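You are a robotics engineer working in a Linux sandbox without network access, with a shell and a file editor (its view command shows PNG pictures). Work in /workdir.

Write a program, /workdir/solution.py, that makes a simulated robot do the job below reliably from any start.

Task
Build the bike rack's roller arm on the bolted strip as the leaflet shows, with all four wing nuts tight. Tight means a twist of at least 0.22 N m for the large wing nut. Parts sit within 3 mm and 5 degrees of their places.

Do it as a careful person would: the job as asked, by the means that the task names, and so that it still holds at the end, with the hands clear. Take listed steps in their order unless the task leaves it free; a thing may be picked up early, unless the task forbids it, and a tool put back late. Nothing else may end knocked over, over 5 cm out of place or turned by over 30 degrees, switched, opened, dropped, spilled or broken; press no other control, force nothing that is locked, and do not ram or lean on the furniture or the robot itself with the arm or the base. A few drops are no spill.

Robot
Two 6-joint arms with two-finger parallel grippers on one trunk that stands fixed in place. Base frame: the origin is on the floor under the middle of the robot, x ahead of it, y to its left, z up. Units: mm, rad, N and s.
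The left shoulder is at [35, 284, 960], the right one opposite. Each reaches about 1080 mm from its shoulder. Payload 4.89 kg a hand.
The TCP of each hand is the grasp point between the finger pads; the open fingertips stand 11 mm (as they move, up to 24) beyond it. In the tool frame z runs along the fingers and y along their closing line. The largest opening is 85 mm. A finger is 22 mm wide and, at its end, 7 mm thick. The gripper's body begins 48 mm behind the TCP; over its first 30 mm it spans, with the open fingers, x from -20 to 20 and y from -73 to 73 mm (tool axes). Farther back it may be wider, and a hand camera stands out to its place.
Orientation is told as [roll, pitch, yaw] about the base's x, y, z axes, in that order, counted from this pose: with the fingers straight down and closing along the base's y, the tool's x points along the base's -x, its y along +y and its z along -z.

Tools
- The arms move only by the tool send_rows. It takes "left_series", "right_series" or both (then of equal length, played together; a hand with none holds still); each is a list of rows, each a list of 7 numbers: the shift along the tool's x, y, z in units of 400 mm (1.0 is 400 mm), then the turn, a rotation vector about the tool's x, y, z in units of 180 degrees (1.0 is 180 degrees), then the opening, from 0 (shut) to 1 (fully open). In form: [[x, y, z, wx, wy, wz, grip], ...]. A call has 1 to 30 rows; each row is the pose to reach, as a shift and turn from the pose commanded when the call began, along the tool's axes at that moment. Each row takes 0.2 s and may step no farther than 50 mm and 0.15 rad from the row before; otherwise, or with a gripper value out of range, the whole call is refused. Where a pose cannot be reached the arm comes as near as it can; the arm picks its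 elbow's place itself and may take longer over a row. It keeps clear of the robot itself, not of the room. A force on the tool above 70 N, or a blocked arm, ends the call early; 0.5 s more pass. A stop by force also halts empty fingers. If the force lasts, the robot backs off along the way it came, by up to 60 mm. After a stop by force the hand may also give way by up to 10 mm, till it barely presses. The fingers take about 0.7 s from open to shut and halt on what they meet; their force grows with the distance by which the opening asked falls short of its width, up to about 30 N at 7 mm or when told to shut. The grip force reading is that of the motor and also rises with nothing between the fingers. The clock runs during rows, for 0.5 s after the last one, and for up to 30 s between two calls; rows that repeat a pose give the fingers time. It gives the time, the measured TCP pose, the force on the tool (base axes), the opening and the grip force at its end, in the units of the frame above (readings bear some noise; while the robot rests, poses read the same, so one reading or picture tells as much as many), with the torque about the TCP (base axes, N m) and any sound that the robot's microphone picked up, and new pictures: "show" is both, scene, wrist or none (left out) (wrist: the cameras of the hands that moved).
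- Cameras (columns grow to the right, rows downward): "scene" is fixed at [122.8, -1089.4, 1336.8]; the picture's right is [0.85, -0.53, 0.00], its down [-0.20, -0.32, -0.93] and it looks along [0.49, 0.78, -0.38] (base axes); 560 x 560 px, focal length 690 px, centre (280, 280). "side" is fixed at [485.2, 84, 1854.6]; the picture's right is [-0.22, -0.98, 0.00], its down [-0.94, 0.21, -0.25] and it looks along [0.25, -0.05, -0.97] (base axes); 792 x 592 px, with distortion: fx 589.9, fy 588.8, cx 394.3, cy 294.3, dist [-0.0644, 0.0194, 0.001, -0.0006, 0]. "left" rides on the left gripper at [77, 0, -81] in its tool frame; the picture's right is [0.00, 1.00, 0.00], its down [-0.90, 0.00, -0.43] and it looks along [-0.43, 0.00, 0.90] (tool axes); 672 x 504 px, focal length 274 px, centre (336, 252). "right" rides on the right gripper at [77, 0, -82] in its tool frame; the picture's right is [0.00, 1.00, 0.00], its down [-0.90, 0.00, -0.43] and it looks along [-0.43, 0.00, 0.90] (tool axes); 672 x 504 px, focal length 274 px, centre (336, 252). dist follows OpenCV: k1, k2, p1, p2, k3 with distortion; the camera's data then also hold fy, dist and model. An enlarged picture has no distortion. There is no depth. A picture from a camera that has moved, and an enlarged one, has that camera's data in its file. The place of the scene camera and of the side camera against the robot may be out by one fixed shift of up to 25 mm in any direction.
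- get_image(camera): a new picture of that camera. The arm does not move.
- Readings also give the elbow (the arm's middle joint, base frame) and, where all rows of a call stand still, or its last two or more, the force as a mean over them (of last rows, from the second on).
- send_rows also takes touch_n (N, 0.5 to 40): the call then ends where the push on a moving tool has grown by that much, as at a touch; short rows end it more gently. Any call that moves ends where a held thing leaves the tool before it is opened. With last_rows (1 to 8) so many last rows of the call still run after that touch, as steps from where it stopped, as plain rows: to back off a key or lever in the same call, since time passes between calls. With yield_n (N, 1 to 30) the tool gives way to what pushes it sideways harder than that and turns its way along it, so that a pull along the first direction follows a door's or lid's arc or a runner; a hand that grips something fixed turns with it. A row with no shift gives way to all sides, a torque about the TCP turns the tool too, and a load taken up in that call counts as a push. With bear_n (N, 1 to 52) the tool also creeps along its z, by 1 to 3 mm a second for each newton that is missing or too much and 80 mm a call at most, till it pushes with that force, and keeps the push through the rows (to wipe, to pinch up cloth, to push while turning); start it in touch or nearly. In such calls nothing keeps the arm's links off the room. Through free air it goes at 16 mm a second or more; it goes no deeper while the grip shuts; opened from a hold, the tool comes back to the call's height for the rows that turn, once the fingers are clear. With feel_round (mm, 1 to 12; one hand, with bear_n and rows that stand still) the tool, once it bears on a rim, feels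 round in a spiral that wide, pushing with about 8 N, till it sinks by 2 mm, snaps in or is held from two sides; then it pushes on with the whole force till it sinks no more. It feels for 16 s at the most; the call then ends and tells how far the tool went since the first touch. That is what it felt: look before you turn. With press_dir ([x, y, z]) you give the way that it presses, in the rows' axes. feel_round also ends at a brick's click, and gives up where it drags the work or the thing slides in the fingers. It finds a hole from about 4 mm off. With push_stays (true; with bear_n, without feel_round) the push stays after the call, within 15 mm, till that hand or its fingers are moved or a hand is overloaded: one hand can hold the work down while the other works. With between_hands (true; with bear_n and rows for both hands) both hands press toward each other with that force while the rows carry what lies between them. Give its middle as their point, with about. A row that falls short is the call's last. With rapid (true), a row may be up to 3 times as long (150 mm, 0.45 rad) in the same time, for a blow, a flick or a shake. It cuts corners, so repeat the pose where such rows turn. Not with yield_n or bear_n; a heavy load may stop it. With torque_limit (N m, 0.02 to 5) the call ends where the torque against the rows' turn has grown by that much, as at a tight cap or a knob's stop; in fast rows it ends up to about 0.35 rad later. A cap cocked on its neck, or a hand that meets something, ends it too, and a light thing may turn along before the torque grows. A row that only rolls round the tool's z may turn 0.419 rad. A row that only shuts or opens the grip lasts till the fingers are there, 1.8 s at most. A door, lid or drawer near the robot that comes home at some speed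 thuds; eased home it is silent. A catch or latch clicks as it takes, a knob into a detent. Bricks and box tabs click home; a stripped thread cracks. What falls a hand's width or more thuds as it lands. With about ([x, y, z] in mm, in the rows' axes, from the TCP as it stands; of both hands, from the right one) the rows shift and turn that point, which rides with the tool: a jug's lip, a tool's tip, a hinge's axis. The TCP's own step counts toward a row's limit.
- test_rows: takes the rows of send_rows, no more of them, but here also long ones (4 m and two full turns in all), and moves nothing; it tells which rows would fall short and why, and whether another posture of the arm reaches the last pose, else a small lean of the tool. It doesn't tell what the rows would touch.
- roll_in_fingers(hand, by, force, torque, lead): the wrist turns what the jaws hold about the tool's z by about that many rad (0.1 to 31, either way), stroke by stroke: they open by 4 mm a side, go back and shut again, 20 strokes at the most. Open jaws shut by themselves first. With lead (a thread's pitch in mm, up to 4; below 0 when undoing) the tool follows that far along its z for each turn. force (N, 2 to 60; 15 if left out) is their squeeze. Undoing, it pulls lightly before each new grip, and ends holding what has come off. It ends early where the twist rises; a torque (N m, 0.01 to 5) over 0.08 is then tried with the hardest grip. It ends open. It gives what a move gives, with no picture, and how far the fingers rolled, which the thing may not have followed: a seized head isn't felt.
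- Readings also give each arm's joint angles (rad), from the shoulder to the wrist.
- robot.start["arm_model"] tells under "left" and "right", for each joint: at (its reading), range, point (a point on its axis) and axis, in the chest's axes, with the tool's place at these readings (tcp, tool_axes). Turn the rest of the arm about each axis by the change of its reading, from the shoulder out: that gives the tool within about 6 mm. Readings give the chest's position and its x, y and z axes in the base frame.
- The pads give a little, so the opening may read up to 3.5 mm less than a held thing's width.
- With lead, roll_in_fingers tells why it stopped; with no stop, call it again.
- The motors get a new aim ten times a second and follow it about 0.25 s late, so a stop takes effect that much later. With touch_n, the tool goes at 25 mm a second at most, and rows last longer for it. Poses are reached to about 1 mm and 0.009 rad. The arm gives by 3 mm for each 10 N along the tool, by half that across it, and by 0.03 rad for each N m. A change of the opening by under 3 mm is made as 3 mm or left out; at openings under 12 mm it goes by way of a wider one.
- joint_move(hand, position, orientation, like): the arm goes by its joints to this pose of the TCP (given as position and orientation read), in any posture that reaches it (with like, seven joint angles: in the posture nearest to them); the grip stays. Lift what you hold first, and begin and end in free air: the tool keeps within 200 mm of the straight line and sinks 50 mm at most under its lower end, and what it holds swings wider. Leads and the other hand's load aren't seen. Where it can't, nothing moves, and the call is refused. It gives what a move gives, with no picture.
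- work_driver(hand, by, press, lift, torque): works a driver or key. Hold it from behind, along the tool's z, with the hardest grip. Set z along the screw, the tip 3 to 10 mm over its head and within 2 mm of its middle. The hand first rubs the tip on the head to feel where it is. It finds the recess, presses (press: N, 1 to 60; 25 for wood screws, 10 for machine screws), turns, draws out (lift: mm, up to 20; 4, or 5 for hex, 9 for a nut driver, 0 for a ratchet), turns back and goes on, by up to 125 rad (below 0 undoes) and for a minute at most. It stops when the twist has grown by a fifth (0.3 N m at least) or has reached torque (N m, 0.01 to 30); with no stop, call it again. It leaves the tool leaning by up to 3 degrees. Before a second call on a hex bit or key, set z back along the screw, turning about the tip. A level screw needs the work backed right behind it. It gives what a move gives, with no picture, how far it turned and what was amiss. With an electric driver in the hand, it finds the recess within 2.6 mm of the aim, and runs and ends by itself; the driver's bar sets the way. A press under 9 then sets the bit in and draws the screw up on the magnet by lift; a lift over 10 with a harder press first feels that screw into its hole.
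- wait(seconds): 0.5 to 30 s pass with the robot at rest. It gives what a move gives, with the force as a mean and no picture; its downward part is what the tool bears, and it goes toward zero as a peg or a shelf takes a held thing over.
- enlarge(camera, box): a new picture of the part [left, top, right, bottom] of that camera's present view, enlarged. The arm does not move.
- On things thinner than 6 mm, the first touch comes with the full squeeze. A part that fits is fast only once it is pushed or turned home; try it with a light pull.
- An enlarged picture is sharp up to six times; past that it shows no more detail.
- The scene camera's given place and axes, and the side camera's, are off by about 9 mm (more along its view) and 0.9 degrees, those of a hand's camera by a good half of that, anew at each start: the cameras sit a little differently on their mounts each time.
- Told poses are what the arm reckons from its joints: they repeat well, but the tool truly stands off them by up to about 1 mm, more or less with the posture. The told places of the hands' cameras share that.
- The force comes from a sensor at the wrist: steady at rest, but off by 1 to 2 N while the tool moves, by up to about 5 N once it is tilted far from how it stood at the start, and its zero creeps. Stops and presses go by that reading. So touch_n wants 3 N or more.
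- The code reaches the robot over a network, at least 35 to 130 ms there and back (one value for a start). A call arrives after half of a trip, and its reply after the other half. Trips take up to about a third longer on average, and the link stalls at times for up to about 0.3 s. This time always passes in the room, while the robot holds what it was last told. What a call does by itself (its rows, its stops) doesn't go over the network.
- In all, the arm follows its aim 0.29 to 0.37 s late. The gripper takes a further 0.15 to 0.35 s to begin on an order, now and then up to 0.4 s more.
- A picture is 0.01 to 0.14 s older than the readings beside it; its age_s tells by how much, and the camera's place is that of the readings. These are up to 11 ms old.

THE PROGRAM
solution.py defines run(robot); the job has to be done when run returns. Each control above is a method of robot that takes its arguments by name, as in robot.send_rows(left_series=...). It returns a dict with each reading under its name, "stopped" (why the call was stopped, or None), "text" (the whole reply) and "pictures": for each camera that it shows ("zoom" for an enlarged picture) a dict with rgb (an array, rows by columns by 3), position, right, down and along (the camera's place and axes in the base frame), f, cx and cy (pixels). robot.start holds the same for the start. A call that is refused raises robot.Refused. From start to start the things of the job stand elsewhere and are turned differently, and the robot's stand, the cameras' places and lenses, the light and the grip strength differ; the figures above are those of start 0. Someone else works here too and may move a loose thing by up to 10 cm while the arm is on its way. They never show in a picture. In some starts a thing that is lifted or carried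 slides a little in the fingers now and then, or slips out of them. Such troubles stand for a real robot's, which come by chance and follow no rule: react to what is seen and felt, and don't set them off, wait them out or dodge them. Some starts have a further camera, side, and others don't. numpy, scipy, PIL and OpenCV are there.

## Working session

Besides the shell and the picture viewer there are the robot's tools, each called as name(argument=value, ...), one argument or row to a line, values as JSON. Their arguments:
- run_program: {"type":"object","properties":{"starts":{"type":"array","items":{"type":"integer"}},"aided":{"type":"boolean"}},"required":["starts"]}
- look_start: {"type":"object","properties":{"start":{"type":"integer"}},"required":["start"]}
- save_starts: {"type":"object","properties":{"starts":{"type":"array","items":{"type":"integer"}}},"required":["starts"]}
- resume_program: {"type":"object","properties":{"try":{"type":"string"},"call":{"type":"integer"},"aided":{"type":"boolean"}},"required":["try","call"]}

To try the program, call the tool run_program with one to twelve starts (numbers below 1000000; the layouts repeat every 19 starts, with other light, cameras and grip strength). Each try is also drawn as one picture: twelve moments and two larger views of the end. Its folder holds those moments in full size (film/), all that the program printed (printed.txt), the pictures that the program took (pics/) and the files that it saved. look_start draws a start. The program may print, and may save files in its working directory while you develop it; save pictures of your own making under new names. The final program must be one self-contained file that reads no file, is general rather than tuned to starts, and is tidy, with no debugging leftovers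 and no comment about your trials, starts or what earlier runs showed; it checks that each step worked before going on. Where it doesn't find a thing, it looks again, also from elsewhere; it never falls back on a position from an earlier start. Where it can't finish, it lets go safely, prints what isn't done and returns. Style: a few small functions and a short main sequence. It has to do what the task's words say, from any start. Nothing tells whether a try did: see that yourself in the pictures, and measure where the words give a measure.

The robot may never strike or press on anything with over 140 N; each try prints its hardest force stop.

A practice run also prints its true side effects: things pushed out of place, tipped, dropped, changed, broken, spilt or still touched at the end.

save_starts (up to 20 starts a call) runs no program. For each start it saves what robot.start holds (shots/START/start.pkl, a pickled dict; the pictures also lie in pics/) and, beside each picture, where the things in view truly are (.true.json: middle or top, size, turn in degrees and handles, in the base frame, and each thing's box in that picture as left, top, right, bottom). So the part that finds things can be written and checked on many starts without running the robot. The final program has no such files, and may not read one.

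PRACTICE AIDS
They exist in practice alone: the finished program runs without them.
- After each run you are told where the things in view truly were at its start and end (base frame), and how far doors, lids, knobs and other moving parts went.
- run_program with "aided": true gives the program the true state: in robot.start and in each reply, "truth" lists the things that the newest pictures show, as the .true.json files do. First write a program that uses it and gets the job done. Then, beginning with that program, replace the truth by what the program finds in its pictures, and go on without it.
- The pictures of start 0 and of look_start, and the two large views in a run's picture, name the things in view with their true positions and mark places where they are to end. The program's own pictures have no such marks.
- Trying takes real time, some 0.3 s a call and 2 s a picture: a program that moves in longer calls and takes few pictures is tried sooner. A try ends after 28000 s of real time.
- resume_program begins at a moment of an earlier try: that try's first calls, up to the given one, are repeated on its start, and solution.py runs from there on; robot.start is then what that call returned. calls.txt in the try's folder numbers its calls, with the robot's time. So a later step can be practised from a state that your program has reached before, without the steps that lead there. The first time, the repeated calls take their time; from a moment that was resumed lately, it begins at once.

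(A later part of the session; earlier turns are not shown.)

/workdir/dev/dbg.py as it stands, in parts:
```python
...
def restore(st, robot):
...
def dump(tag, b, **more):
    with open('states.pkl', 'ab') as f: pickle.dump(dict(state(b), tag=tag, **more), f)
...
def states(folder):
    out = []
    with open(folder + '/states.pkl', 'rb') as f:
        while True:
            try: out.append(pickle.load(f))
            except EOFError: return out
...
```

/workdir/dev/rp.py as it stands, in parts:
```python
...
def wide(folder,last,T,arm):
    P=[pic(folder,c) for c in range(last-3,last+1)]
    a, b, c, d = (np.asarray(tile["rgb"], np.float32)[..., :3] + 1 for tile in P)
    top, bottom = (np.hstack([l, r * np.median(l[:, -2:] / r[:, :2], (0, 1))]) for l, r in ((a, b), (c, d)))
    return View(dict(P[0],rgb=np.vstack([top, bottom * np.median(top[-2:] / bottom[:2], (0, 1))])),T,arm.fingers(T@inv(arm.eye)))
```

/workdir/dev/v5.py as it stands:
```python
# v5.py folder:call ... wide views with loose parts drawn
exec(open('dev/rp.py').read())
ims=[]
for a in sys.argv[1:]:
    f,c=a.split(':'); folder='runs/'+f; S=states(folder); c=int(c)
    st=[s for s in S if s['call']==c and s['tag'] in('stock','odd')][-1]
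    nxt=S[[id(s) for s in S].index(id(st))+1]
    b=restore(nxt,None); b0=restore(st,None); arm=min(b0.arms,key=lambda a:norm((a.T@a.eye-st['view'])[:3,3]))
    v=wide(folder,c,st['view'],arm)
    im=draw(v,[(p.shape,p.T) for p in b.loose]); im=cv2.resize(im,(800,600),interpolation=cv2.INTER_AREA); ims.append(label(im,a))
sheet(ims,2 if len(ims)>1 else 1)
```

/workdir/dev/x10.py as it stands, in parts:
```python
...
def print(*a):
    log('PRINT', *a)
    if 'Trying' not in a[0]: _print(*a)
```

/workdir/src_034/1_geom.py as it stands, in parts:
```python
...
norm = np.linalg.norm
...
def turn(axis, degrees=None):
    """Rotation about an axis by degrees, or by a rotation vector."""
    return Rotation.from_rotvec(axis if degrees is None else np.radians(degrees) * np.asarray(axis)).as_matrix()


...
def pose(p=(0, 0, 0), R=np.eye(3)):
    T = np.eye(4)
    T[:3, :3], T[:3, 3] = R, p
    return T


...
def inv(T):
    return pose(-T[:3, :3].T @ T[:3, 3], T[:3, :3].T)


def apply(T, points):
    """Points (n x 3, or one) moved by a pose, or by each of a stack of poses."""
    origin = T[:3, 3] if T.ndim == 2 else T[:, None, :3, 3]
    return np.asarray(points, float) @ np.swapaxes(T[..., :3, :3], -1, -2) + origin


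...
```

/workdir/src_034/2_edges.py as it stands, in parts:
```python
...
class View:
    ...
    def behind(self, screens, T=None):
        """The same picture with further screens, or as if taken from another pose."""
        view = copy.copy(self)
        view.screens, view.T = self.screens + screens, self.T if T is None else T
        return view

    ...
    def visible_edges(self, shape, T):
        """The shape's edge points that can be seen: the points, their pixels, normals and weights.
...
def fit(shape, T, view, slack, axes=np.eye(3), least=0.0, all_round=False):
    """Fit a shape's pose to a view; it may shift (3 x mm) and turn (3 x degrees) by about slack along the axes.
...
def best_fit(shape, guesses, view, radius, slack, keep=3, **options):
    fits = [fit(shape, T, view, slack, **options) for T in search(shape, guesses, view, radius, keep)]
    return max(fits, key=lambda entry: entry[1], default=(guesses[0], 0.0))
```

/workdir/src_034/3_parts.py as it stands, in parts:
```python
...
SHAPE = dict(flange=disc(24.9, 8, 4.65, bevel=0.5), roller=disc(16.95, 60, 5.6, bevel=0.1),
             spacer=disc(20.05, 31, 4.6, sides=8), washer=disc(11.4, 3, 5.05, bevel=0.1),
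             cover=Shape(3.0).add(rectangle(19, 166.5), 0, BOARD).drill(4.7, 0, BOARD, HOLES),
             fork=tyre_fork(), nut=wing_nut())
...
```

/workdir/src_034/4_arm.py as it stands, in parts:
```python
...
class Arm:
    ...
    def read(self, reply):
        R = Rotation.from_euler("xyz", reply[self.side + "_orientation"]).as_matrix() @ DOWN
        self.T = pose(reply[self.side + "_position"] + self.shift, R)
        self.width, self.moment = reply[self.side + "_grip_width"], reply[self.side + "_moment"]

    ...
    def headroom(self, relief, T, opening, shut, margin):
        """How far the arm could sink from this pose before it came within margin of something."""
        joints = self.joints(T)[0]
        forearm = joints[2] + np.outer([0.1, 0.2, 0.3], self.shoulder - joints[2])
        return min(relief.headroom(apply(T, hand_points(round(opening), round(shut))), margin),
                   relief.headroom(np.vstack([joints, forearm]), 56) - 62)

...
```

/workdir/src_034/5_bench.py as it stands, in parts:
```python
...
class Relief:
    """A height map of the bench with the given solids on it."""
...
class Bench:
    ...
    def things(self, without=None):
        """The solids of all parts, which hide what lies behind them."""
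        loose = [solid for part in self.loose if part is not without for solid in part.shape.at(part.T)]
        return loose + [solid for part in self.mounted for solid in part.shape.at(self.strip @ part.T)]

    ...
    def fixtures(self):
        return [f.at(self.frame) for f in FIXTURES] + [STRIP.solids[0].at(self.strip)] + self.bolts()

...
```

```bash
cd /workdir
for s in 7028 7034 7031 7035; do echo "== $s"; awk '/=== seat 11/{p=1} p' runs/034_start$s/log.txt | cut -c1-190 | head -34; done; grep -E "DROP (fork|cover|STACK)" runs/034*/log.txt | cut -c1-120
```

```text
== 7028
 230  517.8 === seat 11 cover [ 0. 92.] cpu 53 00:20:00
 230  517.8 pick cover right cost 15 tilt 4 twist 82 open 52 grasp 0 
 233  525.5   locate cover 26 0.97 d[-1.2  0.5  2.1] a[1.  0.4 0.2] at [99.8 -0.7 19.6] r0 e90
 234  529.8    feel free left [-0.1 -0.1 -0.8] F [ 0.   0.4 -0.2] 
 234  529.8    settle 0 [-0.1 -0.1 -0.8] 0.40
 235  532.3    shut 38.20 F [ 0.1  0.6 -0.2]
 235  532.3   picked True w 38.20 of 38
 236  535.5 PRINT DROP cover row 7 [-40. -40. 147.]
 236  535.5 PRINT Trying again: dropped.
 241  540.6 stock 5.3s lacks ['cover'] clutter 14 wa0.90 wa0.90 wa0.86 wa0.81 nu0.70 nu0.68 nu0.67/47 nu0.67
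 241  540.6 odd 43.3s cover
 246  573.8 stock 1.6s lacks ['cover'] clutter 13 wa0.90 wa0.90 wa0.86 wa0.81 nu0.70 nu0.68 nu0.67/47 nu0.67
 246  573.8 odd 41.2s cover
 251  607.2 stock 5.7s lacks ['cover'] clutter 14 wa0.90 wa0.90 wa0.86 wa0.81 nu0.70 nu0.68 nu0.67/47 nu0.67 co0.53/3
 251  607.2 odd 48.4s cover
 256  640.2 stock 9.6s lacks ['cover'] clutter 15 wa0.90 wa0.90 wa0.86 wa0.81 nu0.77 nu0.83 nu0.67/47 nu0.67
 256  640.2 odd 41.6s cover
 261  674.2 stock 5.1s lacks ['cover'] clutter 13 wa0.90 wa0.90 wa0.86 wa0.81 nu0.77 nu0.83 nu0.67/47 nu0.67
 261  674.2 odd 39.7s cover
 267  715.8 stock 0.2s lacks ['cover'] clutter 11 wa0.90 wa0.90 wa0.86 wa0.81 nu0.77 nu0.83 nu0.67/47 nu0.67
 267  715.8 odd 32.9s cover
 272  749.0 stock 3.7s lacks ['cover'] clutter 13 wa0.90 wa0.90 wa0.86 wa0.81 nu0.77 nu0.83 nu0.67/47 nu0.67
 272  749.0 odd 27.7s cover
 278  789.9 stock 8.0s lacks ['cover'] clutter 16 wa0.90 wa0.90 wa0.90 wa0.95 nu0.77 nu0.83 nu0.67/47 nu0.65
 278  789.9 odd 24.6s cover
 284  830.1 stock 2.7s lacks ['cover'] clutter 17 wa0.90 wa0.90 wa0.90 wa0.95 nu0.77 nu0.83 nu0.67/47 nu0.65
 284  830.1 odd 11.6s cover
 284  830.1 PRINT Trying again: no cover can be taken.
 289  847.9 stock 4.0s lacks ['cover'] clutter 16 wa0.90 wa0.90 wa0.90 wa0.95 nu0.77 nu0.83 nu0.67/47 nu0.65
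 289  847.9 odd 29.5s cover
 295  888.4 stock 8.6s lacks ['cover'] clutter 18 wa0.91 wa0.90 wa0.90 wa0.95 nu0.77 nu0.83 nu0.67/47 nu0.65
 295  888.4 odd 40.5s cover
 300  922.3 stock 3.8s lacks ['cover'] clutter 17 wa0.91 wa0.90 wa0.90 wa0.95 nu0.77 nu0.83 nu0.67/47 nu0.65
 300  922.3 odd 38.4s cover
== 7034
 200  457.9 === seat 11 cover [ 0. 92.] cpu 32 00:17:07
 200  457.9 pick cover right cost 33 tilt 11 twist 72 open 52 grasp 0 
 203  465.4   locate cover 26 0.97 d[-2.   0.8  1.4] a[0.9 0.5 0.2] at [99.1  0.2 18.7] r0 e90
 204  469.6    feel free left [ 0.4 -0.1  0.4] F [ 0.2 -0.2  0.6] 
 204  469.6    settle 0 [ 0.4 -0.1  0.4] 0.41
 205  471.1    shut 40.00 F [-0.8 -0.7  1.7]
 205  471.1   picked True w 40.00 of 38
 206  473.4 SOUND heard: thud
 206  473.4 PRINT DROP cover row 3 [ 46. -16. 149.]
 206  473.4 PRINT Trying again: dropped.
 212  486.3 stock 3.4s lacks ['cover'] clutter 11 wa0.89 wa0.88 wa0.83 wa0.79 nu0.63 nu0.71 nu0.90 nu0.64
 212  486.3 odd 33.1s cover
 218  527.5 stock 2.6s lacks ['cover'] clutter 11 wa0.89 wa0.88 wa0.83 wa0.79 nu0.68 nu0.71 nu0.69 nu0.66
 218  527.5 odd 36.6s cover
 224  568.4 stock 1.5s lacks ['cover'] clutter 10 wa0.89 wa0.88 wa0.83 wa0.79 nu0.68 nu0.71 nu0.69 nu0.66
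 224  568.4 odd 29.6s cover
 230  608.4 stock 8.9s lacks ['cover'] clutter 14 wa0.90 wa0.89 wa0.84 wa0.80 nu0.68 nu0.71 nu0.73 nu0.72
 230  608.4 odd 38.7s cover
 235  641.1 stock 1.9s lacks ['cover'] clutter 15 wa0.90 wa0.89 wa0.84 wa0.80 nu0.68 nu0.71 nu0.82 nu0.77
 235  641.1 odd 37.8s cover
 241  680.4 stock 2.0s lacks ['cover'] clutter 16 wa0.90 wa0.89 wa0.84 wa0.80 nu0.68 nu0.71 nu0.82 nu0.77
 241  680.4 odd 27.2s cover
 246  712.3 stock 3.1s lacks ['cover'] clutter 17 wa0.90 wa0.89 wa0.84 wa0.80 nu0.68 nu0.71 nu0.82 nu0.77
 246  712.3 odd 37.8s cover
 252  751.6 stock 7.0s lacks ['cover'] clutter 13 wa0.90 wa0.89 wa0.90 wa0.96 nu0.70 nu0.71 nu0.82 nu0.77
 252  751.6 odd 19.7s cover
 258  787.8 stock 1.2s lacks ['cover'] clutter 12 wa0.90 wa0.89 wa0.90 wa0.96 nu0.70 nu0.71 nu0.82 nu0.77
 258  787.8 odd 9.0s cover
 258  787.8 PRINT Trying again: no cover can be taken.
 263  801.2 stock 2.0s lacks ['cover'] clutter 13 wa0.90 wa0.89 wa0.90 wa0.96 nu0.70 nu0.71 nu0.82 nu0.77
 263  801.2 odd 24.3s cover
 269  837.1 stock 7.1s lacks ['cover'] clutter 17 wa0.90 wa0.89 wa0.90 wa0.96 nu0.70 nu0.71 nu0.82 nu0.77
 269  837.1 odd 32.4s cover
 275  877.1 stock 1.5s lacks ['cover'] clutter 15 wa0.90 wa0.89 wa0.90 wa0.96 nu0.70 nu0.71 nu0.82 nu0.77
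== 7031
 220  491.8 === seat 11 cover [ 0. 92.] cpu 74 00:17:54
 220  491.8 pick cover right cost 15 tilt 4 twist 81 open 52 grasp 0 
 223  499.6   locate cover 26 0.96 d[-0.4  1.   1.5] a[ 0.7  0.7 -0.1] at [100.2   0.1  19. ] r0 e90
 224  503.9    feel free left [-0.3 -0.2  0.2] F [-0.4 -0.2  0. ] 
 224  503.9    settle 0 [-0.3 -0.2  0.2] 0.25
 225  506.3    shut 38.40 F [-0.3 -0.5  0.1]
 225  506.3   picked True w 38.40 of 38
 226  509.4 PRINT DROP cover row 7 [ 40. -39. 145.]
 226  509.4 PRINT Trying again: dropped.
 231  514.4 stock 2.7s lacks ['cover'] clutter 13 wa0.98 wa0.94 wa0.86 wa0.80 nu0.72 nu0.61 nu0.67 nu0.80
 231  514.4 odd 36.4s cover 0.86 [ 48. -43.  19.] t80
 231  514.4 stock 0.4s lacks [] clutter 11 wa0.98 wa0.94 wa0.86 wa0.80 nu0.72 nu0.61 nu0.67 nu0.80 co0.86/80
 231  514.4 PRINT Trying again: no cover can be taken.
 236  546.1 stock 0.5s lacks [] clutter 11 wa0.98 wa0.94 wa0.86 wa0.80 nu0.72 nu0.61 nu0.67 nu0.80 co0.86/80
 236  546.1 PRINT Trying again: no cover can be taken.
 241  549.5 stock 0.4s lacks [] clutter 11 wa0.98 wa0.94 wa0.86 wa0.80 nu0.72 nu0.61 nu0.67 nu0.80 co0.86/80
 241  549.5 PRINT Trying again: no cover can be taken.
 241  549.5 PRINT FAILED no cover could be put on
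 241  549.5 PRINT Not done: no cover could be put on. Still to do: cover, washer, washer, washer, washer, nut, nut, nut, nut.
 243  558.0 END
== 7035
 230  520.1 === seat 11 cover [ 0. 92.] cpu 54 00:17:43
 230  520.1 pick cover left cost 13 tilt 4 twist -64 open 52 grasp 1 
 234  534.9   locate cover 26 0.97 d[-1.7 -1.7  2.3] a[-0.7  0.9 -0.2] at [99.5 -1.  19.7] r-0 e90
 235  539.0    feel free left [ 0.2 -0.  -0.1] F [-0.6 -0.2 -0.1] 
 235  539.0    settle 0 [ 0.2 -0.  -0.1] 0.26
 236  541.4    shut 38.90 F [-0.8 -0.5 -0.3]
 236  541.4   picked True w 38.90 of 38
 237  543.5 PRINT DROP cover row 2 [ 89.   2. 148.]
 237  543.5 PRINT Trying again: dropped.
 243  555.5 stock 2.4s lacks [] clutter 13 wa0.91 wa0.90 wa0.87 wa0.82 nu0.79 nu0.71 nu0.74 nu0.70/63 co0.52 co0.92
 243  555.5 PRINT Trying again: no cover can be taken.
 249  579.5 stock 0.2s lacks [] clutter 13 wa0.91 wa0.90 wa0.87 wa0.82 nu0.79 nu0.71 nu0.74 nu0.70/63 co0.52 co0.92
 255  591.3 stock 0.4s lacks [] clutter 13 wa0.91 wa0.90 wa0.87 wa0.82 nu0.79 nu0.71 nu0.74 nu0.70/63 co0.52 co0.92
 255  591.3 PRINT Trying again: no cover can be taken.
 261  613.7 stock 0.2s lacks [] clutter 13 wa0.91 wa0.90 wa0.87 wa0.82 nu0.79 nu0.71 nu0.74 nu0.70/63 co0.52 co0.92
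 267  625.5 stock 0.4s lacks [] clutter 13 wa0.91 wa0.90 wa0.87 wa0.82 nu0.79 nu0.71 nu0.75 nu0.70/63 co0.52 co0.92
 267  625.5 PRINT Trying again: no cover can be taken.
 267  625.5 PRINT FAILED no cover could be put on
 267  625.5 PRINT Not done: no cover could be put on. Still to do: cover, washer, washer, washer, washer, nut, nut, nut, nut.
 269  643.1 END
runs/034_start7021/log.txt: 273  608.5 PRINT DROP fork row 3 [ 38. 259. 103.]
runs/034_start7021/log.txt: 331  740.7 PRINT DROP cover row 8 [-40. -11. 145.]
runs/034_start7025/log.txt: 156  347.9 PRINT DROP fork row 5 [ 42. 262. 154.]
runs/034_start7028/log.txt: 166  381.9 PRINT DROP fork row 3 [ 43. 262. 102.]
runs/034_start7028/log.txt: 236  535.5 PRINT DROP cover row 7 [-40. -40. 147.]
runs/034_start7030/log.txt: 197  420.5 PRINT DROP fork row 2 [ 47. 265.  68.]
runs/034_start7031/log.txt: 168  353.4 PRINT DROP fork row 2 [ 37. 259.  67.]
runs/034_start7031/log.txt: 226  509.4 PRINT DROP cover row 7 [ 40. -39. 145.]
runs/034_start7033/log.txt: 313  672.4 PRINT DROP cover row 2 [ 91.   2. 148.]
runs/034_start7034/log.txt: 206  473.4 PRINT DROP cover row 3 [ 46. -16. 149.]
runs/034_start7035/log.txt: 237  543.5 PRINT DROP cover row 2 [ 89.   2. 148.]
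runs/034_start7501/log.txt:  38   98.2 PRINT DROP STACKED flange [-98. 225.  67.]
runs/034_start7501/log.txt: 204  442.4 PRINT DROP STACKED spacer [  95. -328.   51.]
runs/034_start7501/log.txt: 268  582.6 PRINT DROP fork row 3 [ 48. 264. 114.]
runs/034_start7502/log.txt:  57  142.1 PRINT DROP STACKED flange [  54. -256.   39.]
runs/034_start7502/log.txt: 185  396.5 PRINT DROP STACKED spacer [  90. -359.   50.]
runs/034_start7502/log.txt: 227  485.2 PRINT DROP fork row 3 [ 38. 260. 127.]
runs/034_start7502/log.txt: 239  508.4 PRINT DROP fork row 7 [  1. 174. 150.]
runs/034_start7502/log.txt: 332  680.5 PRINT DROP cover row 6 [ 40. -39. 145.]
runs/034_start7507/log.txt:  24   63.9 PRINT DROP STACKED flange [-76. 138.  68.]
runs/034_start7507/log.txt: 204  449.8 PRINT DROP STACKED spacer [  91. -297.   49.]
runs/034_start7512/log.txt: 218  448.4 PRINT DROP STACKED flange [  89. -235.   52.]
runs/034_start7512/log.txt: 288  572.0 PRINT DROP STACKED spacer [  79. -360.   51.]
runs/034_start7512/log.txt: 377  800.5 PRINT DROP fork row 6 [ 38. 244. 137.]
runs/034_start7512/log.txt: 389  823.3 PRINT DROP fork row 6 [ 18. 205. 156.]
```

```bash
cd /workdir; cat src/3_parts.py
```

```text
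# ---------------------------------------------------------------- the kit

BOLT_Y = (141.5, 45.0, -45.0, -141.5)  # along the strip
BOLT_TOP, COVER_TOP, BOARD, PITCH = 119.3, 107.0, 15.0, 1.25
NUT_ENTRY = 2.1  # how far a nut sinks over the tip of its bolt before the thread takes
HOLES = [(0, y) for y in BOLT_Y]
WING = [(7.7, 2.9), (12.9, 4.6), (19.7, 13.2), (19.7, 20.35), (15.85, 23.2), (11.6, 21.7), (6.5, 10.0)]
HALF_FORK = [(18.8, 66), (-30, 66), (-84.8, 54), (-84.8, 36), (-40, 28), (-22.4, 14)]


def disc(radius, height, hole, sides=40, bevel=0.0):
    return Shape().add(ring(radius, sides), 0, height, bevel=bevel).drill(hole, 0, height)


def wing_nut():
    shape = Shape(1.0).add(ring(8.25, 32), 0, 11.7, bevel=0.6).drill(4.2, 0, 11.7)
    for s in (1, -1):
        shape.add(WING, -2, 2, pose(R=np.c_[s * Y, Z, s * X]))
    return shape


def tyre_fork():
    half, prong = np.array(HALF_FORK), np.array([(-19, 66), *HALF_FORK[1:], (-19, 14)])
    outline = np.vstack([half, (-19.2, 0), half[::-1] * [1, -1]])
    pieces = [rectangle(19, 66), prong, prong[::-1] * [1, -1]]
    return Shape(2.5).add(outline, 0, BOARD, pieces=pieces).drill(4.7, 0, BOARD, HOLES[1:3])


def bolted_strip():
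    shape = Shape(3.0).add(rectangle(19, 166.5), 0, BOARD)
    shape.edges = shape.edges[(shape.edges[:, 2] > BOARD - 1) | (abs(shape.edges[:, 1]) < 135)]
    for place in HOLES:
        shape.add(ring(4, 12, place), BOLT_TOP - 21.6, BOLT_TOP - 1.5)
    return shape


@lru_cache(None)
def bolt_tips(ys):
    shape = Shape(1.0).drill(3, BOLT_TOP, BOLT_TOP, [(0, y) for y in ys])
    for y in ys:
        shape.add(ring(4, 24, (0, y)), BOLT_TOP - 21.6, BOLT_TOP - 1.5)
    return shape


@lru_cache(None)
def bolt_in_cover(y, washer):
    """A bolt's tip with the cover around it, and with or without its washer."""
    shape = Shape(3.0).add(rectangle(19, 166.5), COVER_TOP - BOARD, COVER_TOP)
    shape.edges = shape.edges[abs(shape.edges[:, 1] - y) < 40]
    shape.step, top = 1.0, COVER_TOP + 3 * washer
    if washer:
        shape.add(ring(11.4, 40, (0, y)), COVER_TOP, top)
    shape.drill(5.05 if washer else 4.7, top, top, [(0, y)]).drill(3, BOLT_TOP, BOLT_TOP, [(0, y)])
    return shape.add(ring(4, 24, (0, y)), top, BOLT_TOP - 1.5)


SHAPE = dict(flange=disc(24.9, 8, 4.65, bevel=0.5), roller=disc(16.95, 60, 5.6, bevel=0.1),
             spacer=disc(20.05, 31, 4.6, sides=8), washer=disc(11.4, 3, 5.05, bevel=0.1),
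             cover=Shape(3.0).add(rectangle(19, 166.5), 0, BOARD).drill(4.7, 0, BOARD, HOLES),
             fork=tyre_fork(), nut=wing_nut())
STRIP, BOARDS = bolted_strip(), ("fork", "cover")
BOLTS = [prism(ring(4, 12, place), BOARD, BOLT_TOP) for place in HOLES]
SPINS = dict(flange=24, roller=24, washer=24, spacer=8, nut=2, cover=2, fork=1)  # like poses about the hole

# The leaflet's steps: the part, the places along the strip, the height of the seat.
# The inner nuts come first, because the cover rests on the spacers.
OUTER, INNER = BOLT_Y[::3], BOLT_Y[1:3]
LEAFLET = [("flange", OUTER, 15), ("roller", OUTER, 23), ("flange", OUTER, 83), ("spacer", INNER, 15),
           ("fork", [0], 46), ("spacer", INNER, 61), ("cover", [0], 92), ("washer", BOLT_Y, 107),
           ("nut", INNER + OUTER, 110)]

# The mat and what is fixed to it, about the middle of the strip.
BENCH_HEIGHT = 750.0  # a first guess for the search
MAT_X, MAT_Y, TABLE, LEAFLET_FOOT, WALL = (-185, 135), (-460, 460), -12.0, 140, 260
DOOR = (150, 540)  # beyond this corner the door's handle stands out
CARD = prism([(LEAFLET_FOOT - 2, TABLE), (WALL, TABLE), (WALL, 290), (244, 290)],  # the leaflet, from the side
             -228, 228).at(spin(X, 90))
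MAT_SIDES = ([box((x, x + 0.1), MAT_Y, (TABLE, 0)) for x in MAT_X]
             + [box(MAT_X, (y, y + 0.1), (TABLE, 0)) for y in MAT_Y])
PEGS = [(0, -235 - 55 * k) for k in range(4)]
RESTS = [("cover", (100, 0, 12)), ("fork", (104, 330, 12))] + [("washer", (*peg, 12)) for peg in PEGS]
FIXTURES = ([box((-32, 32), (s * 135, s * 179), (0, 12)) for s in (1, -1)]
            + [box((73, 127), (s * 81, s * 99), (0, 12)) for s in (1, -1)]
            + [box((17, 124), (330 + s * 36, 330 + s * 54), (0, 12)) for s in (1, -1)]
            + [prism(ring(r, 12, peg), 0, top) for peg in PEGS for r, top in ((9, 12), (2.7, 20))])


@lru_cache(None)
def symmetries(kind):
    """The moves of a part that leave it looking the same."""
    height = 2 * SHAPE[kind].centre[2]
    flips = [np.eye(4)] + [pose(height * Z, turn(X, 180))] * (kind != "nut")
    return np.array([flip @ spin(Z, 360 * k / SPINS[kind]) for flip in flips for k in range(SPINS[kind])])
```

```bash
cd /workdir; OMP_NUM_THREADS=1 timeout 200 python3 dev/v5.py 034_start7028:241 034_start7034:212 034_start7031:236 034_start7035:249; awk '/=== seat 11/{p=1} p' runs/034_start7502/log.txt | cut -c1-170 | head -50;  awk '/DROP STACKED spacer/{p=1} p' runs/034_start7512/log.txt | cut -c1-190 | grep -vE "feel|settle|shut|hold|bolts|seated" | head -70
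```

```text
 326  664.5 === seat 11 cover [ 0. 92.] cpu 72 00:20:30
 326  664.5 pick cover right cost 15 tilt 4 twist 79 open 52 grasp 0 
 329  672.1   locate cover 26 0.97 d[ 0.3 -1.4  1.3] a[-0.6  0.7 -0.2] at [100.6  -0.5  19.4] r0 e90
 330  676.2    feel free left [ 0.1 -0.7  0.6] F [-0.1  0.   0.5] 
 330  676.2    settle 0 [ 0.1 -0.7  0.6] 0.48
 331  677.8    shut 38.80 F [0.5 0.2 0.8]
 331  677.8   picked True w 38.80 of 38
 332  680.5 PRINT DROP cover row 6 [ 40. -39. 145.]
 332  680.5 PRINT Trying again: dropped.
 337  685.5 stock 3.8s lacks ['cover'] clutter 15 wa0.98 wa0.98 wa0.98 wa0.96 nu0.90 nu0.69 nu0.68 nu0.81 co0.51
 337  685.5 odd 52.8s cover
 342  717.7 stock 0.5s lacks ['cover'] clutter 13 wa0.98 wa0.98 wa0.98 wa0.96 nu0.90 nu0.69 nu0.68 nu0.81 co0.56/3
 342  717.7 odd 52.8s cover
 348  758.9 stock 0.3s lacks [] clutter 12 wa0.98 wa0.98 wa0.98 wa0.96 nu0.90 nu0.69 nu0.68 nu0.81 co0.88/8
 348  758.9 pick cover right cost 230 tilt 16 twist -88 open 44 grasp 74 
 352  777.8   locate cover 26 0.41 d[0. 0. 0.] a[0. 0. 0.] at [ 58.7 -48.9  14.6] r-0 e82
 352  777.8 PRINT Trying again: the cover is not where it was.
 357  784.7 stock 0.5s lacks ['cover'] clutter 12 wa0.98 wa0.98 wa0.98 wa0.96 nu0.90 nu0.69 nu0.68 nu0.81 co0.52
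 357  784.7 odd 51.5s cover
 362  816.7 stock 0.5s lacks ['cover'] clutter 12 wa0.98 wa0.98 wa0.98 wa0.96 nu0.90 nu0.69 nu0.68 nu0.81 co0.55/3
 362  816.7 odd 51.0s cover
 368  857.8 stock 0.3s lacks [] clutter 12 wa0.98 wa0.98 wa0.98 wa0.96 nu0.90 nu0.69 nu0.68 nu0.81 co0.87/8
 368  857.8 pick cover right cost 399 tilt 16 twist 87 open 44 grasp 115 
 372  876.9   locate cover 26 0.51 d[ 1.5 -2.2  0.3] a[3.8 5.3 0.4] at [ 60.5 -51.3  14.6] r4 e85
 372  876.9   picked False w 44.00 of 38
 372  876.9 pick cover right cost 448 tilt 8 twist 83 open 44 grasp 114 
 375  887.5   locate cover 26 0.39 d[0. 0. 0.] a[0. 0. 0.] at [ 60.5 -51.3  14.6] r4 e85
 375  887.5 PRINT Trying again: the cover is not where it was.
 380  894.5 stock 0.4s lacks ['cover'] clutter 12 wa0.98 wa0.98 wa0.98 wa0.96 nu0.90 nu0.69 nu0.68 nu0.81 co0.53
 380  894.5 odd 45.0s cover
 385  926.5 stock 0.5s lacks ['cover'] clutter 12 wa0.98 wa0.98 wa0.98 wa0.96 nu0.90 nu0.69 nu0.70 nu0.81 co0.57
 385  926.5 odd 49.9s cover
 391  967.6 stock 0.3s lacks [] clutter 12 wa0.98 wa0.98 wa0.98 wa0.96 nu0.90 nu0.69 nu0.70 nu0.81 co0.88/9
 391  967.6 pick cover right cost 516 tilt 12 twist 87 open 44 grasp 115 
 395  986.9   locate cover 26 0.44 d[0. 0. 0.] a[0. 0. 0.] at [ 59.1 -49.1  14.4] r-0 e81
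 395  986.9 PRINT Trying again: the cover is not where it was.
 400  994.3 stock 0.4s lacks ['cover'] clutter 12 wa0.98 wa0.98 wa0.98 wa0.96 nu0.90 nu0.69 nu0.70 nu0.81 co0.53
 400  994.3 odd 46.3s cover
 405 1026.3 stock 0.5s lacks ['cover'] clutter 12 wa0.98 wa0.98 wa0.98 wa0.96 nu0.90 nu0.69 nu0.70 nu0.81 co0.53
 405 1026.3 odd 49.7s cover
 411 1067.4 stock 0.3s lacks [] clutter 12 wa0.98 wa0.98 wa0.98 wa0.96 nu0.90 nu0.69 nu0.70 nu0.81 co0.86/8
 411 1067.4 pick cover right cost 590 tilt 16 twist -88 open 44 grasp 74 
 415 1086.8   locate cover 26 0.38 d[0. 0. 0.] a[0. 0. 0.] at [ 58.5 -48.9  15. ] r0 e82
 415 1086.8 PRINT Trying again: the cover is not where it was.
 420 1093.7 stock 0.5s lacks ['cover'] clutter 12 wa0.98 wa0.98 wa0.98 wa0.96 nu0.90 nu0.69 nu0.70 nu0.81 co0.54
 420 1093.7 odd 42.3s cover
 425 1125.7 stock 0.5s lacks ['cover'] clutter 12 wa0.98 wa0.98 wa0.98 wa0.96 nu0.90 nu0.69 nu0.70 nu0.81 co0.56
 425 1125.7 odd 51.9s cover
 431 1166.9 stock 0.3s lacks [] clutter 12 wa0.98 wa0.98 wa0.98 wa0.96 nu0.90 nu0.69 nu0.70 nu0.81 co0.88/8
 431 1166.9 pick cover right cost 758 tilt 11 twist 87 open 44 grasp 115 
 288  572.0 PRINT DROP STACKED spacer [  79. -360.   51.]
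 288  572.0 PRINT Trying again: dropped.
 293  575.2 stock 2.2s lacks [] clutter 14 co0.94 fo0.85 wa0.98 wa0.95 wa0.98 wa0.86 nu0.83 nu0.79 nu0.71/83 sp0.87 nu0.80 sp0.89 sp0.68/24 sp0.59/14
 293  575.2 pick spacer right cost 78 tilt 40 twist -108 open 51 grasp 6 
 296  586.0   locate spacer 26 0.73 d[-2.   0.9  0.6] a[ 2.   0.1 -2.7] at [ 144.6 -239.4    8.2] r12 e65
 298  590.5   locate spacer 7 0.77 d[ 0.5 -0.5  1.8] a[-1.8  1.3  0.5] at [ 145.2 -239.9    9.9] r11 e64
 301  596.3   picked True w 36.70 of 37
 302  601.1 PRINT DROP spacer row 14 [ 133. -219.  169.]
 302  601.1 PRINT Trying again: dropped.
 307  606.3 stock 2.0s lacks ['spacer'] clutter 16 co0.94 fo0.85 wa0.98 wa0.95 wa0.98 wa0.86 nu0.83 nu0.79 nu0.71/83 sp0.87 nu0.80 sp0.86 sp0.47 sp0.90
 307  606.3 odd 7.3s spacer
 312  618.2 stock 1.3s lacks ['spacer'] clutter 16 co0.94 fo0.85 wa0.98 wa0.95 wa0.98 wa0.86 nu0.83 nu0.79 nu0.71/83 sp0.87 nu0.80 sp0.88 sp0.47 sp0.90 sp0.48
 312  618.2 odd 5.7s spacer
 317  627.8 stock 1.4s lacks ['spacer'] clutter 15 co0.94 fo0.85 wa0.98 wa0.95 wa0.98 wa0.86 nu0.83 nu0.79 nu0.71/83 sp0.87 nu0.80 sp0.88 sp0.47 sp0.90 sp0.48
 317  627.8 odd 8.8s spacer
 322  641.2 stock 1.5s lacks ['spacer'] clutter 12 co0.94 fo0.85 wa0.98 wa0.95 wa0.98 wa0.97 nu0.83 nu0.79 nu0.71/83 sp0.87 nu0.80 sp0.88 sp0.47 sp0.90 sp0.48
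 322  641.2 odd 6.9s spacer
 328  660.0 stock 0.3s lacks ['spacer'] clutter 12 co0.94 fo0.85 wa0.98 wa0.95 wa0.98 wa0.97 nu0.83 nu0.79 nu0.71/83 sp0.87 nu0.80 sp0.88 sp0.47 sp0.90 sp0.48
 328  660.0 odd 5.5s spacer 0.58 [ 95. 149.  46.] t90
 328  660.0 stock 0.3s lacks [] clutter 12 co0.94 fo0.85 wa0.98 wa0.95 wa0.98 wa0.97 nu0.83 nu0.79 nu0.71/83 sp0.87 nu0.80 sp0.88 sp0.47 sp0.90 sp0.48 sp0.58
 328  660.0 pick spacer right cost 25 tilt 1 twist -81 open 51 grasp 0 
 332  680.0   locate spacer 26 0.87 d[-0.6  0.9  0.4] a[0.2 0.3 0.3] at [ 108.2 -297.4   16. ] r-0 e90
 334  683.8   locate spacer 7 0.84 d[-0.2  0.2  0.1] a[-0.   0.  -0.1] at [ 108.  -297.2   16.1] r-0 e90
 335  685.7   picked True w 36.70 of 37
 345  706.4 === seat 7 spacer [-45.  15.] cpu 129 00:22:53
 345  706.4 pick spacer left cost 82 tilt 60 twist 80 open 51 grasp 3 
 350  722.9   locate spacer 26 0.72 d[ 1.9  1.2 -1.5] a[15.7 -9.1 88.3] at [ 97.3 150.5  44.2] r-16 e-4
 350  722.9   picked False w 51.60 of 37
 350  722.9 pick spacer right cost 100 tilt 45 twist -4 open 51 grasp 6 
 354  740.5   locate spacer 26 0.81 d[-0.   0.8 -0.8] a[0.3 0.  0.1] at [ 114.3 -254.5   18.8] r-0 e0
 356  744.4   locate spacer 7 0.85 d[-0.2 -0.2  0.2] a[ 0.   0.5 -0.1] at [ 114.1 -254.7   19. ] r0 e-0
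 357  746.3   picked True w 37.30 of 37
 368  773.1 === seat 8 fork [ 0. 46.] cpu 134 00:24:21
 368  773.1 pick fork left cost 8 tilt 0 twist -92 open 54 grasp 1 
 373  791.4   locate fork 26 0.72 d[-0.3  0.2  0.4] a[-0.4  0.3 -0. ] at [ 71.9 330.7  19.5] r-0 e90
 375  795.6   locate fork 7 0.77 d[ 0.2 -0.1  0.1] a[ 0.1 -0.1  0. ] at [ 72.1 330.5  19.6] r-0 e90
 376  797.5   picked True w 40.50 of 40.30
 377  800.5 PRINT DROP fork row 6 [ 38. 244. 137.]
 377  800.5 PRINT Trying again: dropped.
 382  805.5 stock 1.0s lacks ['spacer'] clutter 12 co0.94 wa0.98 wa0.95 wa0.98 wa0.97 nu0.83 nu0.79 nu0.71/83 sp0.87 nu0.80 sp0.47 sp0.48 fo0.85/8
 382  805.5 pick fork left cost 67 tilt 24 twist 86 open 50 grasp 16 
 385  813.9   locate fork 26 0.85 d[-0.2 -0.3  0.1] a[0.5 0.1 0. ] at [ 47.4 263.9  17.3] r9 e81
 387  818.3   locate fork 7 0.71 d[-0.   0.1  0.1] a[-0.2  0.2 -0. ] at [ 47.4 264.   17.3] r9 e81
 388  820.2   picked True w 40.80 of 40.30
 389  823.3 PRINT DROP fork row 6 [ 18. 205. 156.]
 389  823.3 PRINT Trying again: dropped.
 394  828.3 stock 2.9s lacks ['spacer'] clutter 12 co0.94 wa0.98 wa0.95 wa0.98 wa0.97 nu0.83 nu0.79 nu0.71/83 sp0.87 nu0.80 sp0.47 sp0.48 sp0.46 fo0.85/8
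 394  828.3 pick fork left cost 28 tilt 0 twist 96 open 50 grasp 4 
 397  838.8   locate fork 26 0.67 d[-0.4 -0.7  2.1] a[-2.6 -0.5 -0.4] at [ 48.7 256.6  18.9] r5 e85
 399  842.9   locate fork 7 0.79 d[ 0.3  0.4 -2.6] a[2.8 0.7 0.4] at [ 49.  256.9  16.3] r8 e82
 403  850.1   picked True w 40.50 of 40.30
 412  868.2 === seat 9 spacer [45. 61.] cpu 141 00:26:48
 412  868.2 pick spacer left cost 154 tilt 61 twist 95 open 51 grasp 3 
 415  875.3   locate spacer 26 0.13 d[0. 0. 0.] a[0. 0. 0.] at [ 19.2 206.5  18.6] r0 e1
 415  875.3 PRINT Trying again: the spacer is not where it was.
 420  883.0 stock 0.2s lacks ['spacer'] clutter 12 co0.94 wa0.98 wa0.95 wa0.98 wa0.97 nu0.83 nu0.79 nu0.71/83 sp0.87 nu0.80 sp0.47 sp0.48
 420  883.0 odd 5.0s spacer 0.61 [ 89. 153.  46.] t87
 420  883.0 stock 0.2s lacks [] clutter 12 co0.94 wa0.98 wa0.95 wa0.98 wa0.97 nu0.83 nu0.79 nu0.71/83 sp0.87 nu0.80 sp0.47 sp0.48 sp0.66/86
 420  883.0 pick spacer left cost 86 tilt 64 twist 74 open 51 grasp 3 
 423  896.8   locate spacer 26 0.72 d[ 8.  -0.7 -2.3] a[-11.4 -13.7 -87.8] at [ 97.  152.3  43.6] r-16 e3
 423  896.8   picked False w 51.60 of 37
 423  896.8 pick spacer left cost 204 tilt 31 twist 14 open 47 grasp 10 relay
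 426  907.2   locate spacer 26 0.77 d[-28.2  -4.7   5.5] a[-19.7 -51.4  -8.3] at [ 68.9 147.7  49.2] r-23 e-49
 426  907.2   picked False w 47.50 of 37
 426  907.2 pick spacer left cost 43 tilt 7 twist -162 open 51 grasp 6 
 430  920.2   locate spacer 26 0.24 d[0. 0. 0.] a[0. 0. 0.] at [ 68.9 147.7  49.2] r-23 e-49
 430  920.2 PRINT Trying again: the spacer is not where it was.
 436  930.9 stock 0.2s lacks ['spacer'] clutter 12 co0.94 wa0.98 wa0.95 wa0.98 wa0.97 nu0.83 nu0.79 nu0.71/83 sp0.87 nu0.80 sp0.47 sp0.48
 436  930.9 odd 4.0s spacer 0.61 [ 91. 152.  45.] t90
 436  930.9 stock 0.2s lacks [] clutter 12 co0.94 wa0.98 wa0.95 wa0.98 wa0.97 nu0.83 nu0.79 nu0.71/83 sp0.87 nu0.80 sp0.47 sp0.48 sp0.78
```

View /workdir/tmp/s1.png

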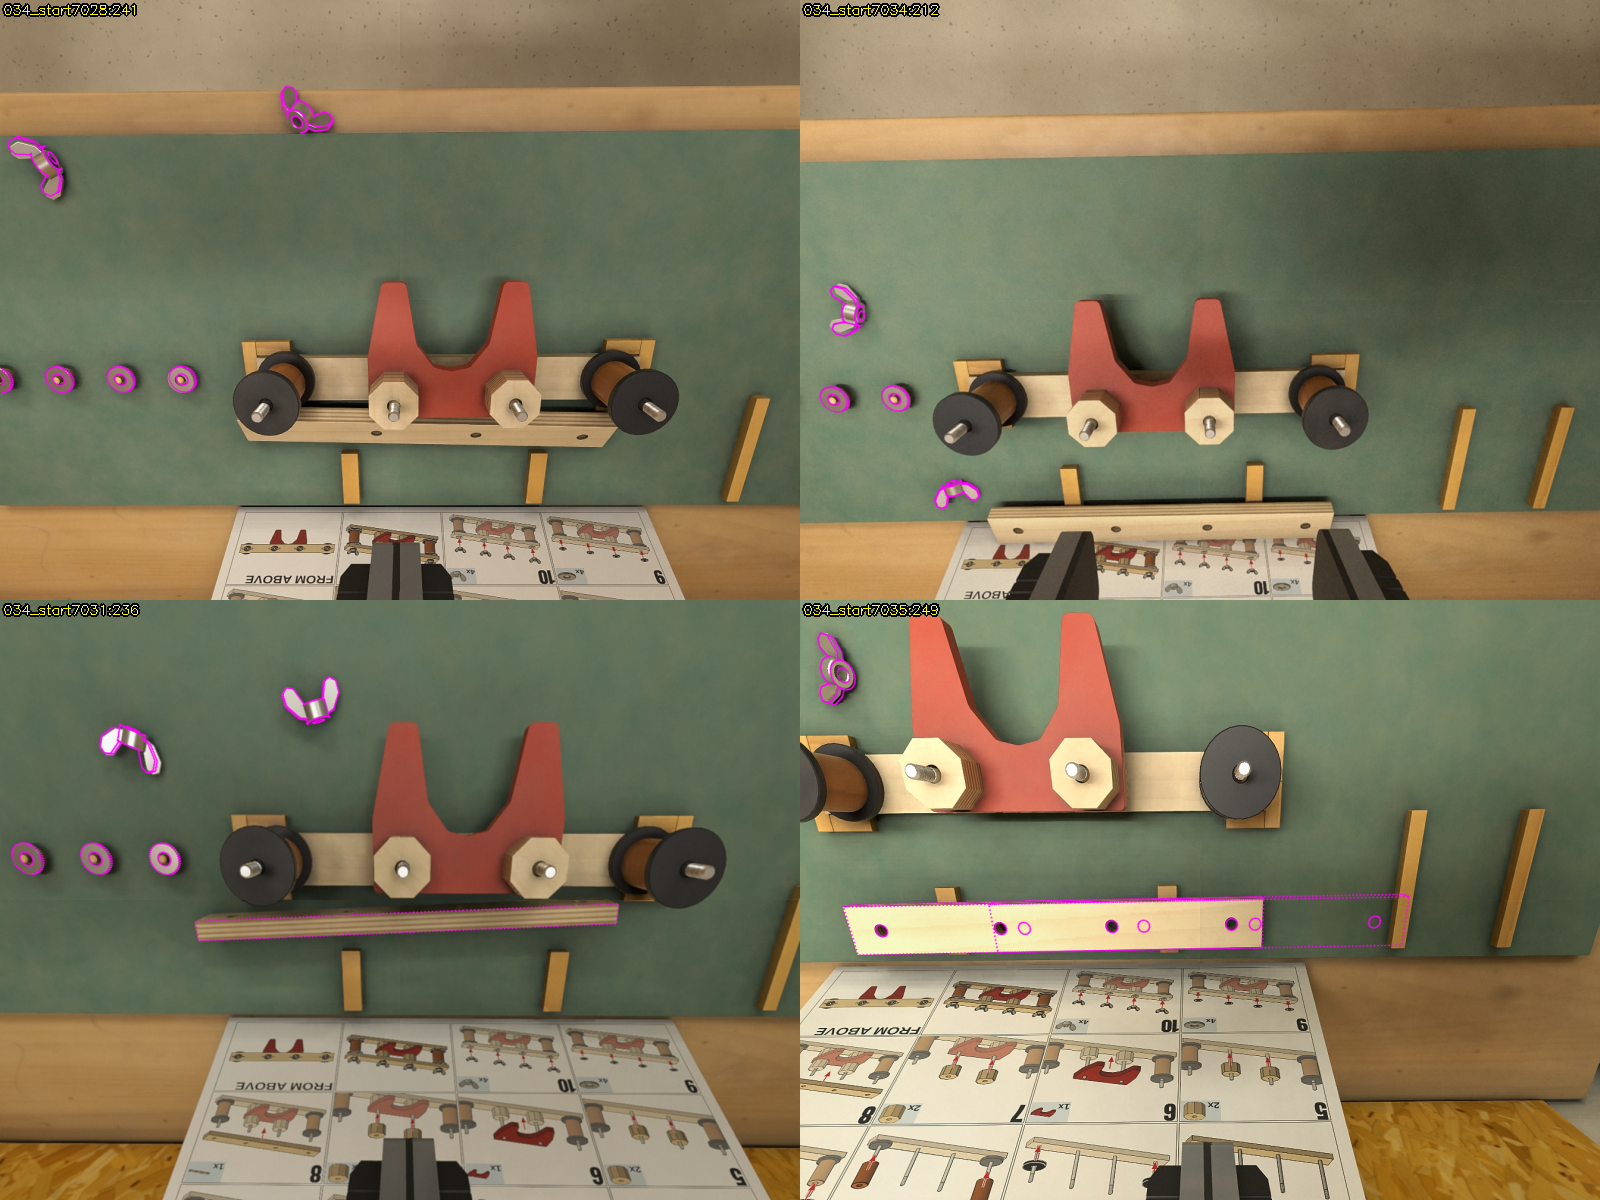

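```bash
cd /workdir; cat > tmp/b1.py <<'E'
exec(open('dev/rp.py').read())
TR={'034_start7028':(44,-18,18.5,-1),'034_start7034':(130,-2,19.5,0),'034_start7031':(44,-44,19.5,3),'034_start7502':(58,-49,14.6,0)}
out={}
for name,(x,y,z,yaw) in TR.items():
    folder='runs/'+name; S=[s for s in states(folder) if s['tag']=='odd' and s['mounted']==11][:5]
    for st in S:
        b=restore(st,None); arm=min(b.arms,key=lambda a:norm((a.T@a.eye-st['view'])[:3,3])); b.loose=[p for p in b.loose if p.kind!='cover']
        v=wide(folder,st['call'],st['view'],arm); clear=v.behind(b.things()); sh=SHAPE['cover']
        G=[b.frame@pose([x,y,z],turn(Z,yaw+a)@turn(Y,c))@pose(-sh.centre) for c in range(0,180,10) for a in (-2,0,2)]
        T,s=best_fit(sh,G,clear,8,[3,3,3,2,8,2],8,least=0.3,all_round=True)
        s9=fit(sh,T,clear,[1,1,1,1,1,1],least=0.9,all_round=True)[1]
        L=inv(b.frame)@T; w=clear.visible_edges(sh,T)[3].sum()
        rel=Relief(b.frame,b.fixtures()+b.things()); P=apply(T,sh.points)
        print(name,st['call'],'eye',apply(inv(b.frame),v.T[:3,3]).round(),'share %.2f least.9 %.2f seen %.2f'%(s,s9,w),apply(L,sh.centre).round(),'normal',(L[:3,2]*np.sign(L[2,2])).round(2),'hr %.0f %.0f'%(rel.headroom(P,-4),rel.headroom(P,6)),flush=True)
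        if s>out.get(name,(0,))[0]: out[name]=(s,T,st)
pickle.dump(out,open('tmp/cov.pkl','wb'))
E
OMP_NUM_THREADS=1 timeout 300 python3 tmp/b1.py; awk '$1>=431' runs/034_start7502/log.txt | cut -c1-170 | head -24
```

```text
034_start7028 241 eye [-118.  -38.  464.] share 0.91 least.9 0.67 seen 0.66 [ 44. -18.  19.] normal [ 0.65 -0.01  0.76] hr -66 -67
034_start7028 246 eye [-248. -148.  464.] share 0.91 least.9 0.38 seen 0.38 [ 47. -17.  14.] normal [ 0.65 -0.02  0.76] hr -7 -73
034_start7028 251 eye [ -40. -105.  464.] share 0.89 least.9 0.79 seen 0.80 [ 44. -18.  18.] normal [ 0.65 -0.02  0.76] hr -67 -67
034_start7028 256 eye [-104. -243.  464.] share 0.92 least.9 0.57 seen 0.55 [ 44. -18.  18.] normal [ 0.65 -0.02  0.76] hr -68 -68
034_start7028 261 eye [-82.  39. 463.] share 0.92 least.9 0.72 seen 0.71 [ 44. -18.  18.] normal [ 0.65 -0.02  0.76] hr -66 -67
034_start7034 212 eye [-128.   39.  465.] share 0.62 least.9 0.62 seen 0.92 [130.  -1.  18.] normal [0.34 0.   0.94] hr 5 -17
034_start7034 218 eye [ -75. -135.  460.] share 0.67 least.9 0.67 seen 1.00 [132.  -3.  20.] normal [-0.09  0.    1.  ] hr -2 -24
034_start7034 224 eye [-78. 142. 467.] share 0.67 least.9 0.67 seen 1.00 [133.  -1.  17.] normal [0.12 0.02 0.99] hr -11 -33
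034_start7034 230 eye [-104. -243.  459.] share 0.68 least.9 0.63 seen 0.85 [134.  -2.  18.] normal [-0.03 -0.    1.  ] hr -10 -32
034_start7034 235 eye [-250. -150.  460.] share 0.80 least.9 0.40 seen 0.40 [124.  -9.  16.] normal [-0.62 -0.02  0.79] hr -15 -15
034_start7031 231 eye [-34. -41. 458.] share 0.80 least.9 0.80 seen 0.98 [ 44. -44.  19.] normal [1.   0.04 0.  ] hr -0 -0
034_start7502 337 eye [-71. -51. 467.] share 0.45 least.9 0.59 seen 0.95 [ 60. -49.  15.] normal [-0.23 -0.03  0.97] hr -1 -4
034_start7502 342 eye [ -52. -116.  468.] share 0.40 least.9 0.41 seen 0.98 [ 60. -49.  15.] normal [-0.31 -0.03  0.95] hr 1 -3
034_start7502 357 eye [-65. -64. 468.] share 0.42 least.9 0.43 seen 0.98 [ 60. -49.  16.] normal [-0.33 -0.02  0.94] hr 1 -3
034_start7502 362 eye [ -52. -116.  468.] share 0.37 least.9 0.93 seen 0.98 [ 60. -49.  15.] normal [-0.4  -0.03  0.92] hr -0 -3
034_start7502 380 eye [-64. -67. 468.] share 0.41 least.9 0.43 seen 0.97 [ 60. -49.  16.] normal [-0.33 -0.03  0.94] hr 1 -3
 431 1166.9 stock 0.3s lacks [] clutter 12 wa0.98 wa0.98 wa0.98 wa0.96 nu0.90 nu0.69 nu0.70 nu0.81 co0.88/8
 431 1166.9 pick cover right cost 758 tilt 11 twist 87 open 44 grasp 115 
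 435 1185.8   locate cover 26 0.41 d[0. 0. 0.] a[0. 0. 0.] at [ 58.8 -49.1  14.4] r-0 e82
 435 1185.8 PRINT Trying again: the cover is not where it was.
 440 1192.9 stock 0.4s lacks ['cover'] clutter 12 wa0.98 wa0.98 wa0.98 wa0.96 nu0.90 nu0.69 nu0.70 nu0.81 co0.52
 440 1192.9 odd 51.0s cover
 445 1224.9 stock 0.5s lacks ['cover'] clutter 12 wa0.98 wa0.98 wa0.98 wa0.96 nu0.90 nu0.69 nu0.72 nu0.81 co0.56/3
 445 1224.9 odd 51.8s cover
 451 1266.1 stock 0.3s lacks [] clutter 12 wa0.98 wa0.98 wa0.98 wa0.96 nu0.90 nu0.69 nu0.72 nu0.81 co0.88/8
 451 1266.1 pick cover right cost 872 tilt 12 twist 87 open 44 grasp 115 
 455 1285.3   locate cover 26 0.80 d[ 2.7 -0.5 -1.1] a[  1.5 -20.5   0. ] at [ 61.4 -49.7  13.8] r-0 e61
 455 1285.3   picked False w 44.00 of 38
 455 1285.3 pick cover right cost 835 tilt 17 twist -90 open 44 grasp 70 
 459 1303.7   locate cover 26 0.91 d[0.1 0.8 1.2] a[-0.1 -0.2 -0. ] at [ 61.5 -48.9  15. ] r-0 e61
 459 1303.7   picked False w 44.00 of 38
 459 1303.7 pick cover right cost 895 tilt 17 twist 87 open 44 grasp 115 
 463 1321.2   locate cover 26 0.82 d[ 0.  -0.6  0.2] a[ 0.3 -0.   0. ] at [ 61.5 -49.5  15.2] r0 e61
 464 1325.8    feel free left [-0.9 -0.4  0.5] F [-0.6 -0.4  0.8] 
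 465 1325.8   locate cover 7 0.77 d[-0.3  0.3  0.4] a[-0.2 -0.4 -0. ] at [ 61.2 -49.2  15.6] r-0 e60
 465 1325.8    settle 0 [-0.5 -0.7  0.1] 0.24
 466 1328.2    shut 39.20 F [-5.2 -3.8  5.8]
 466 1328.2   picked True w 39.20 of 38
 468 1330.8   hold True tight 0.71 broad 0.78 d[0.2 0.4 0.9] a[ 1.1  0.1 -0.5] w 38.50
 468 1330.8   bolts 0.54 d[ 0.5 -0.3 -0. ] a[ 0.  -0.   0.1] total d[ 0.3 -0.7  0.2] a[ 0.  -0.   0.1]
```

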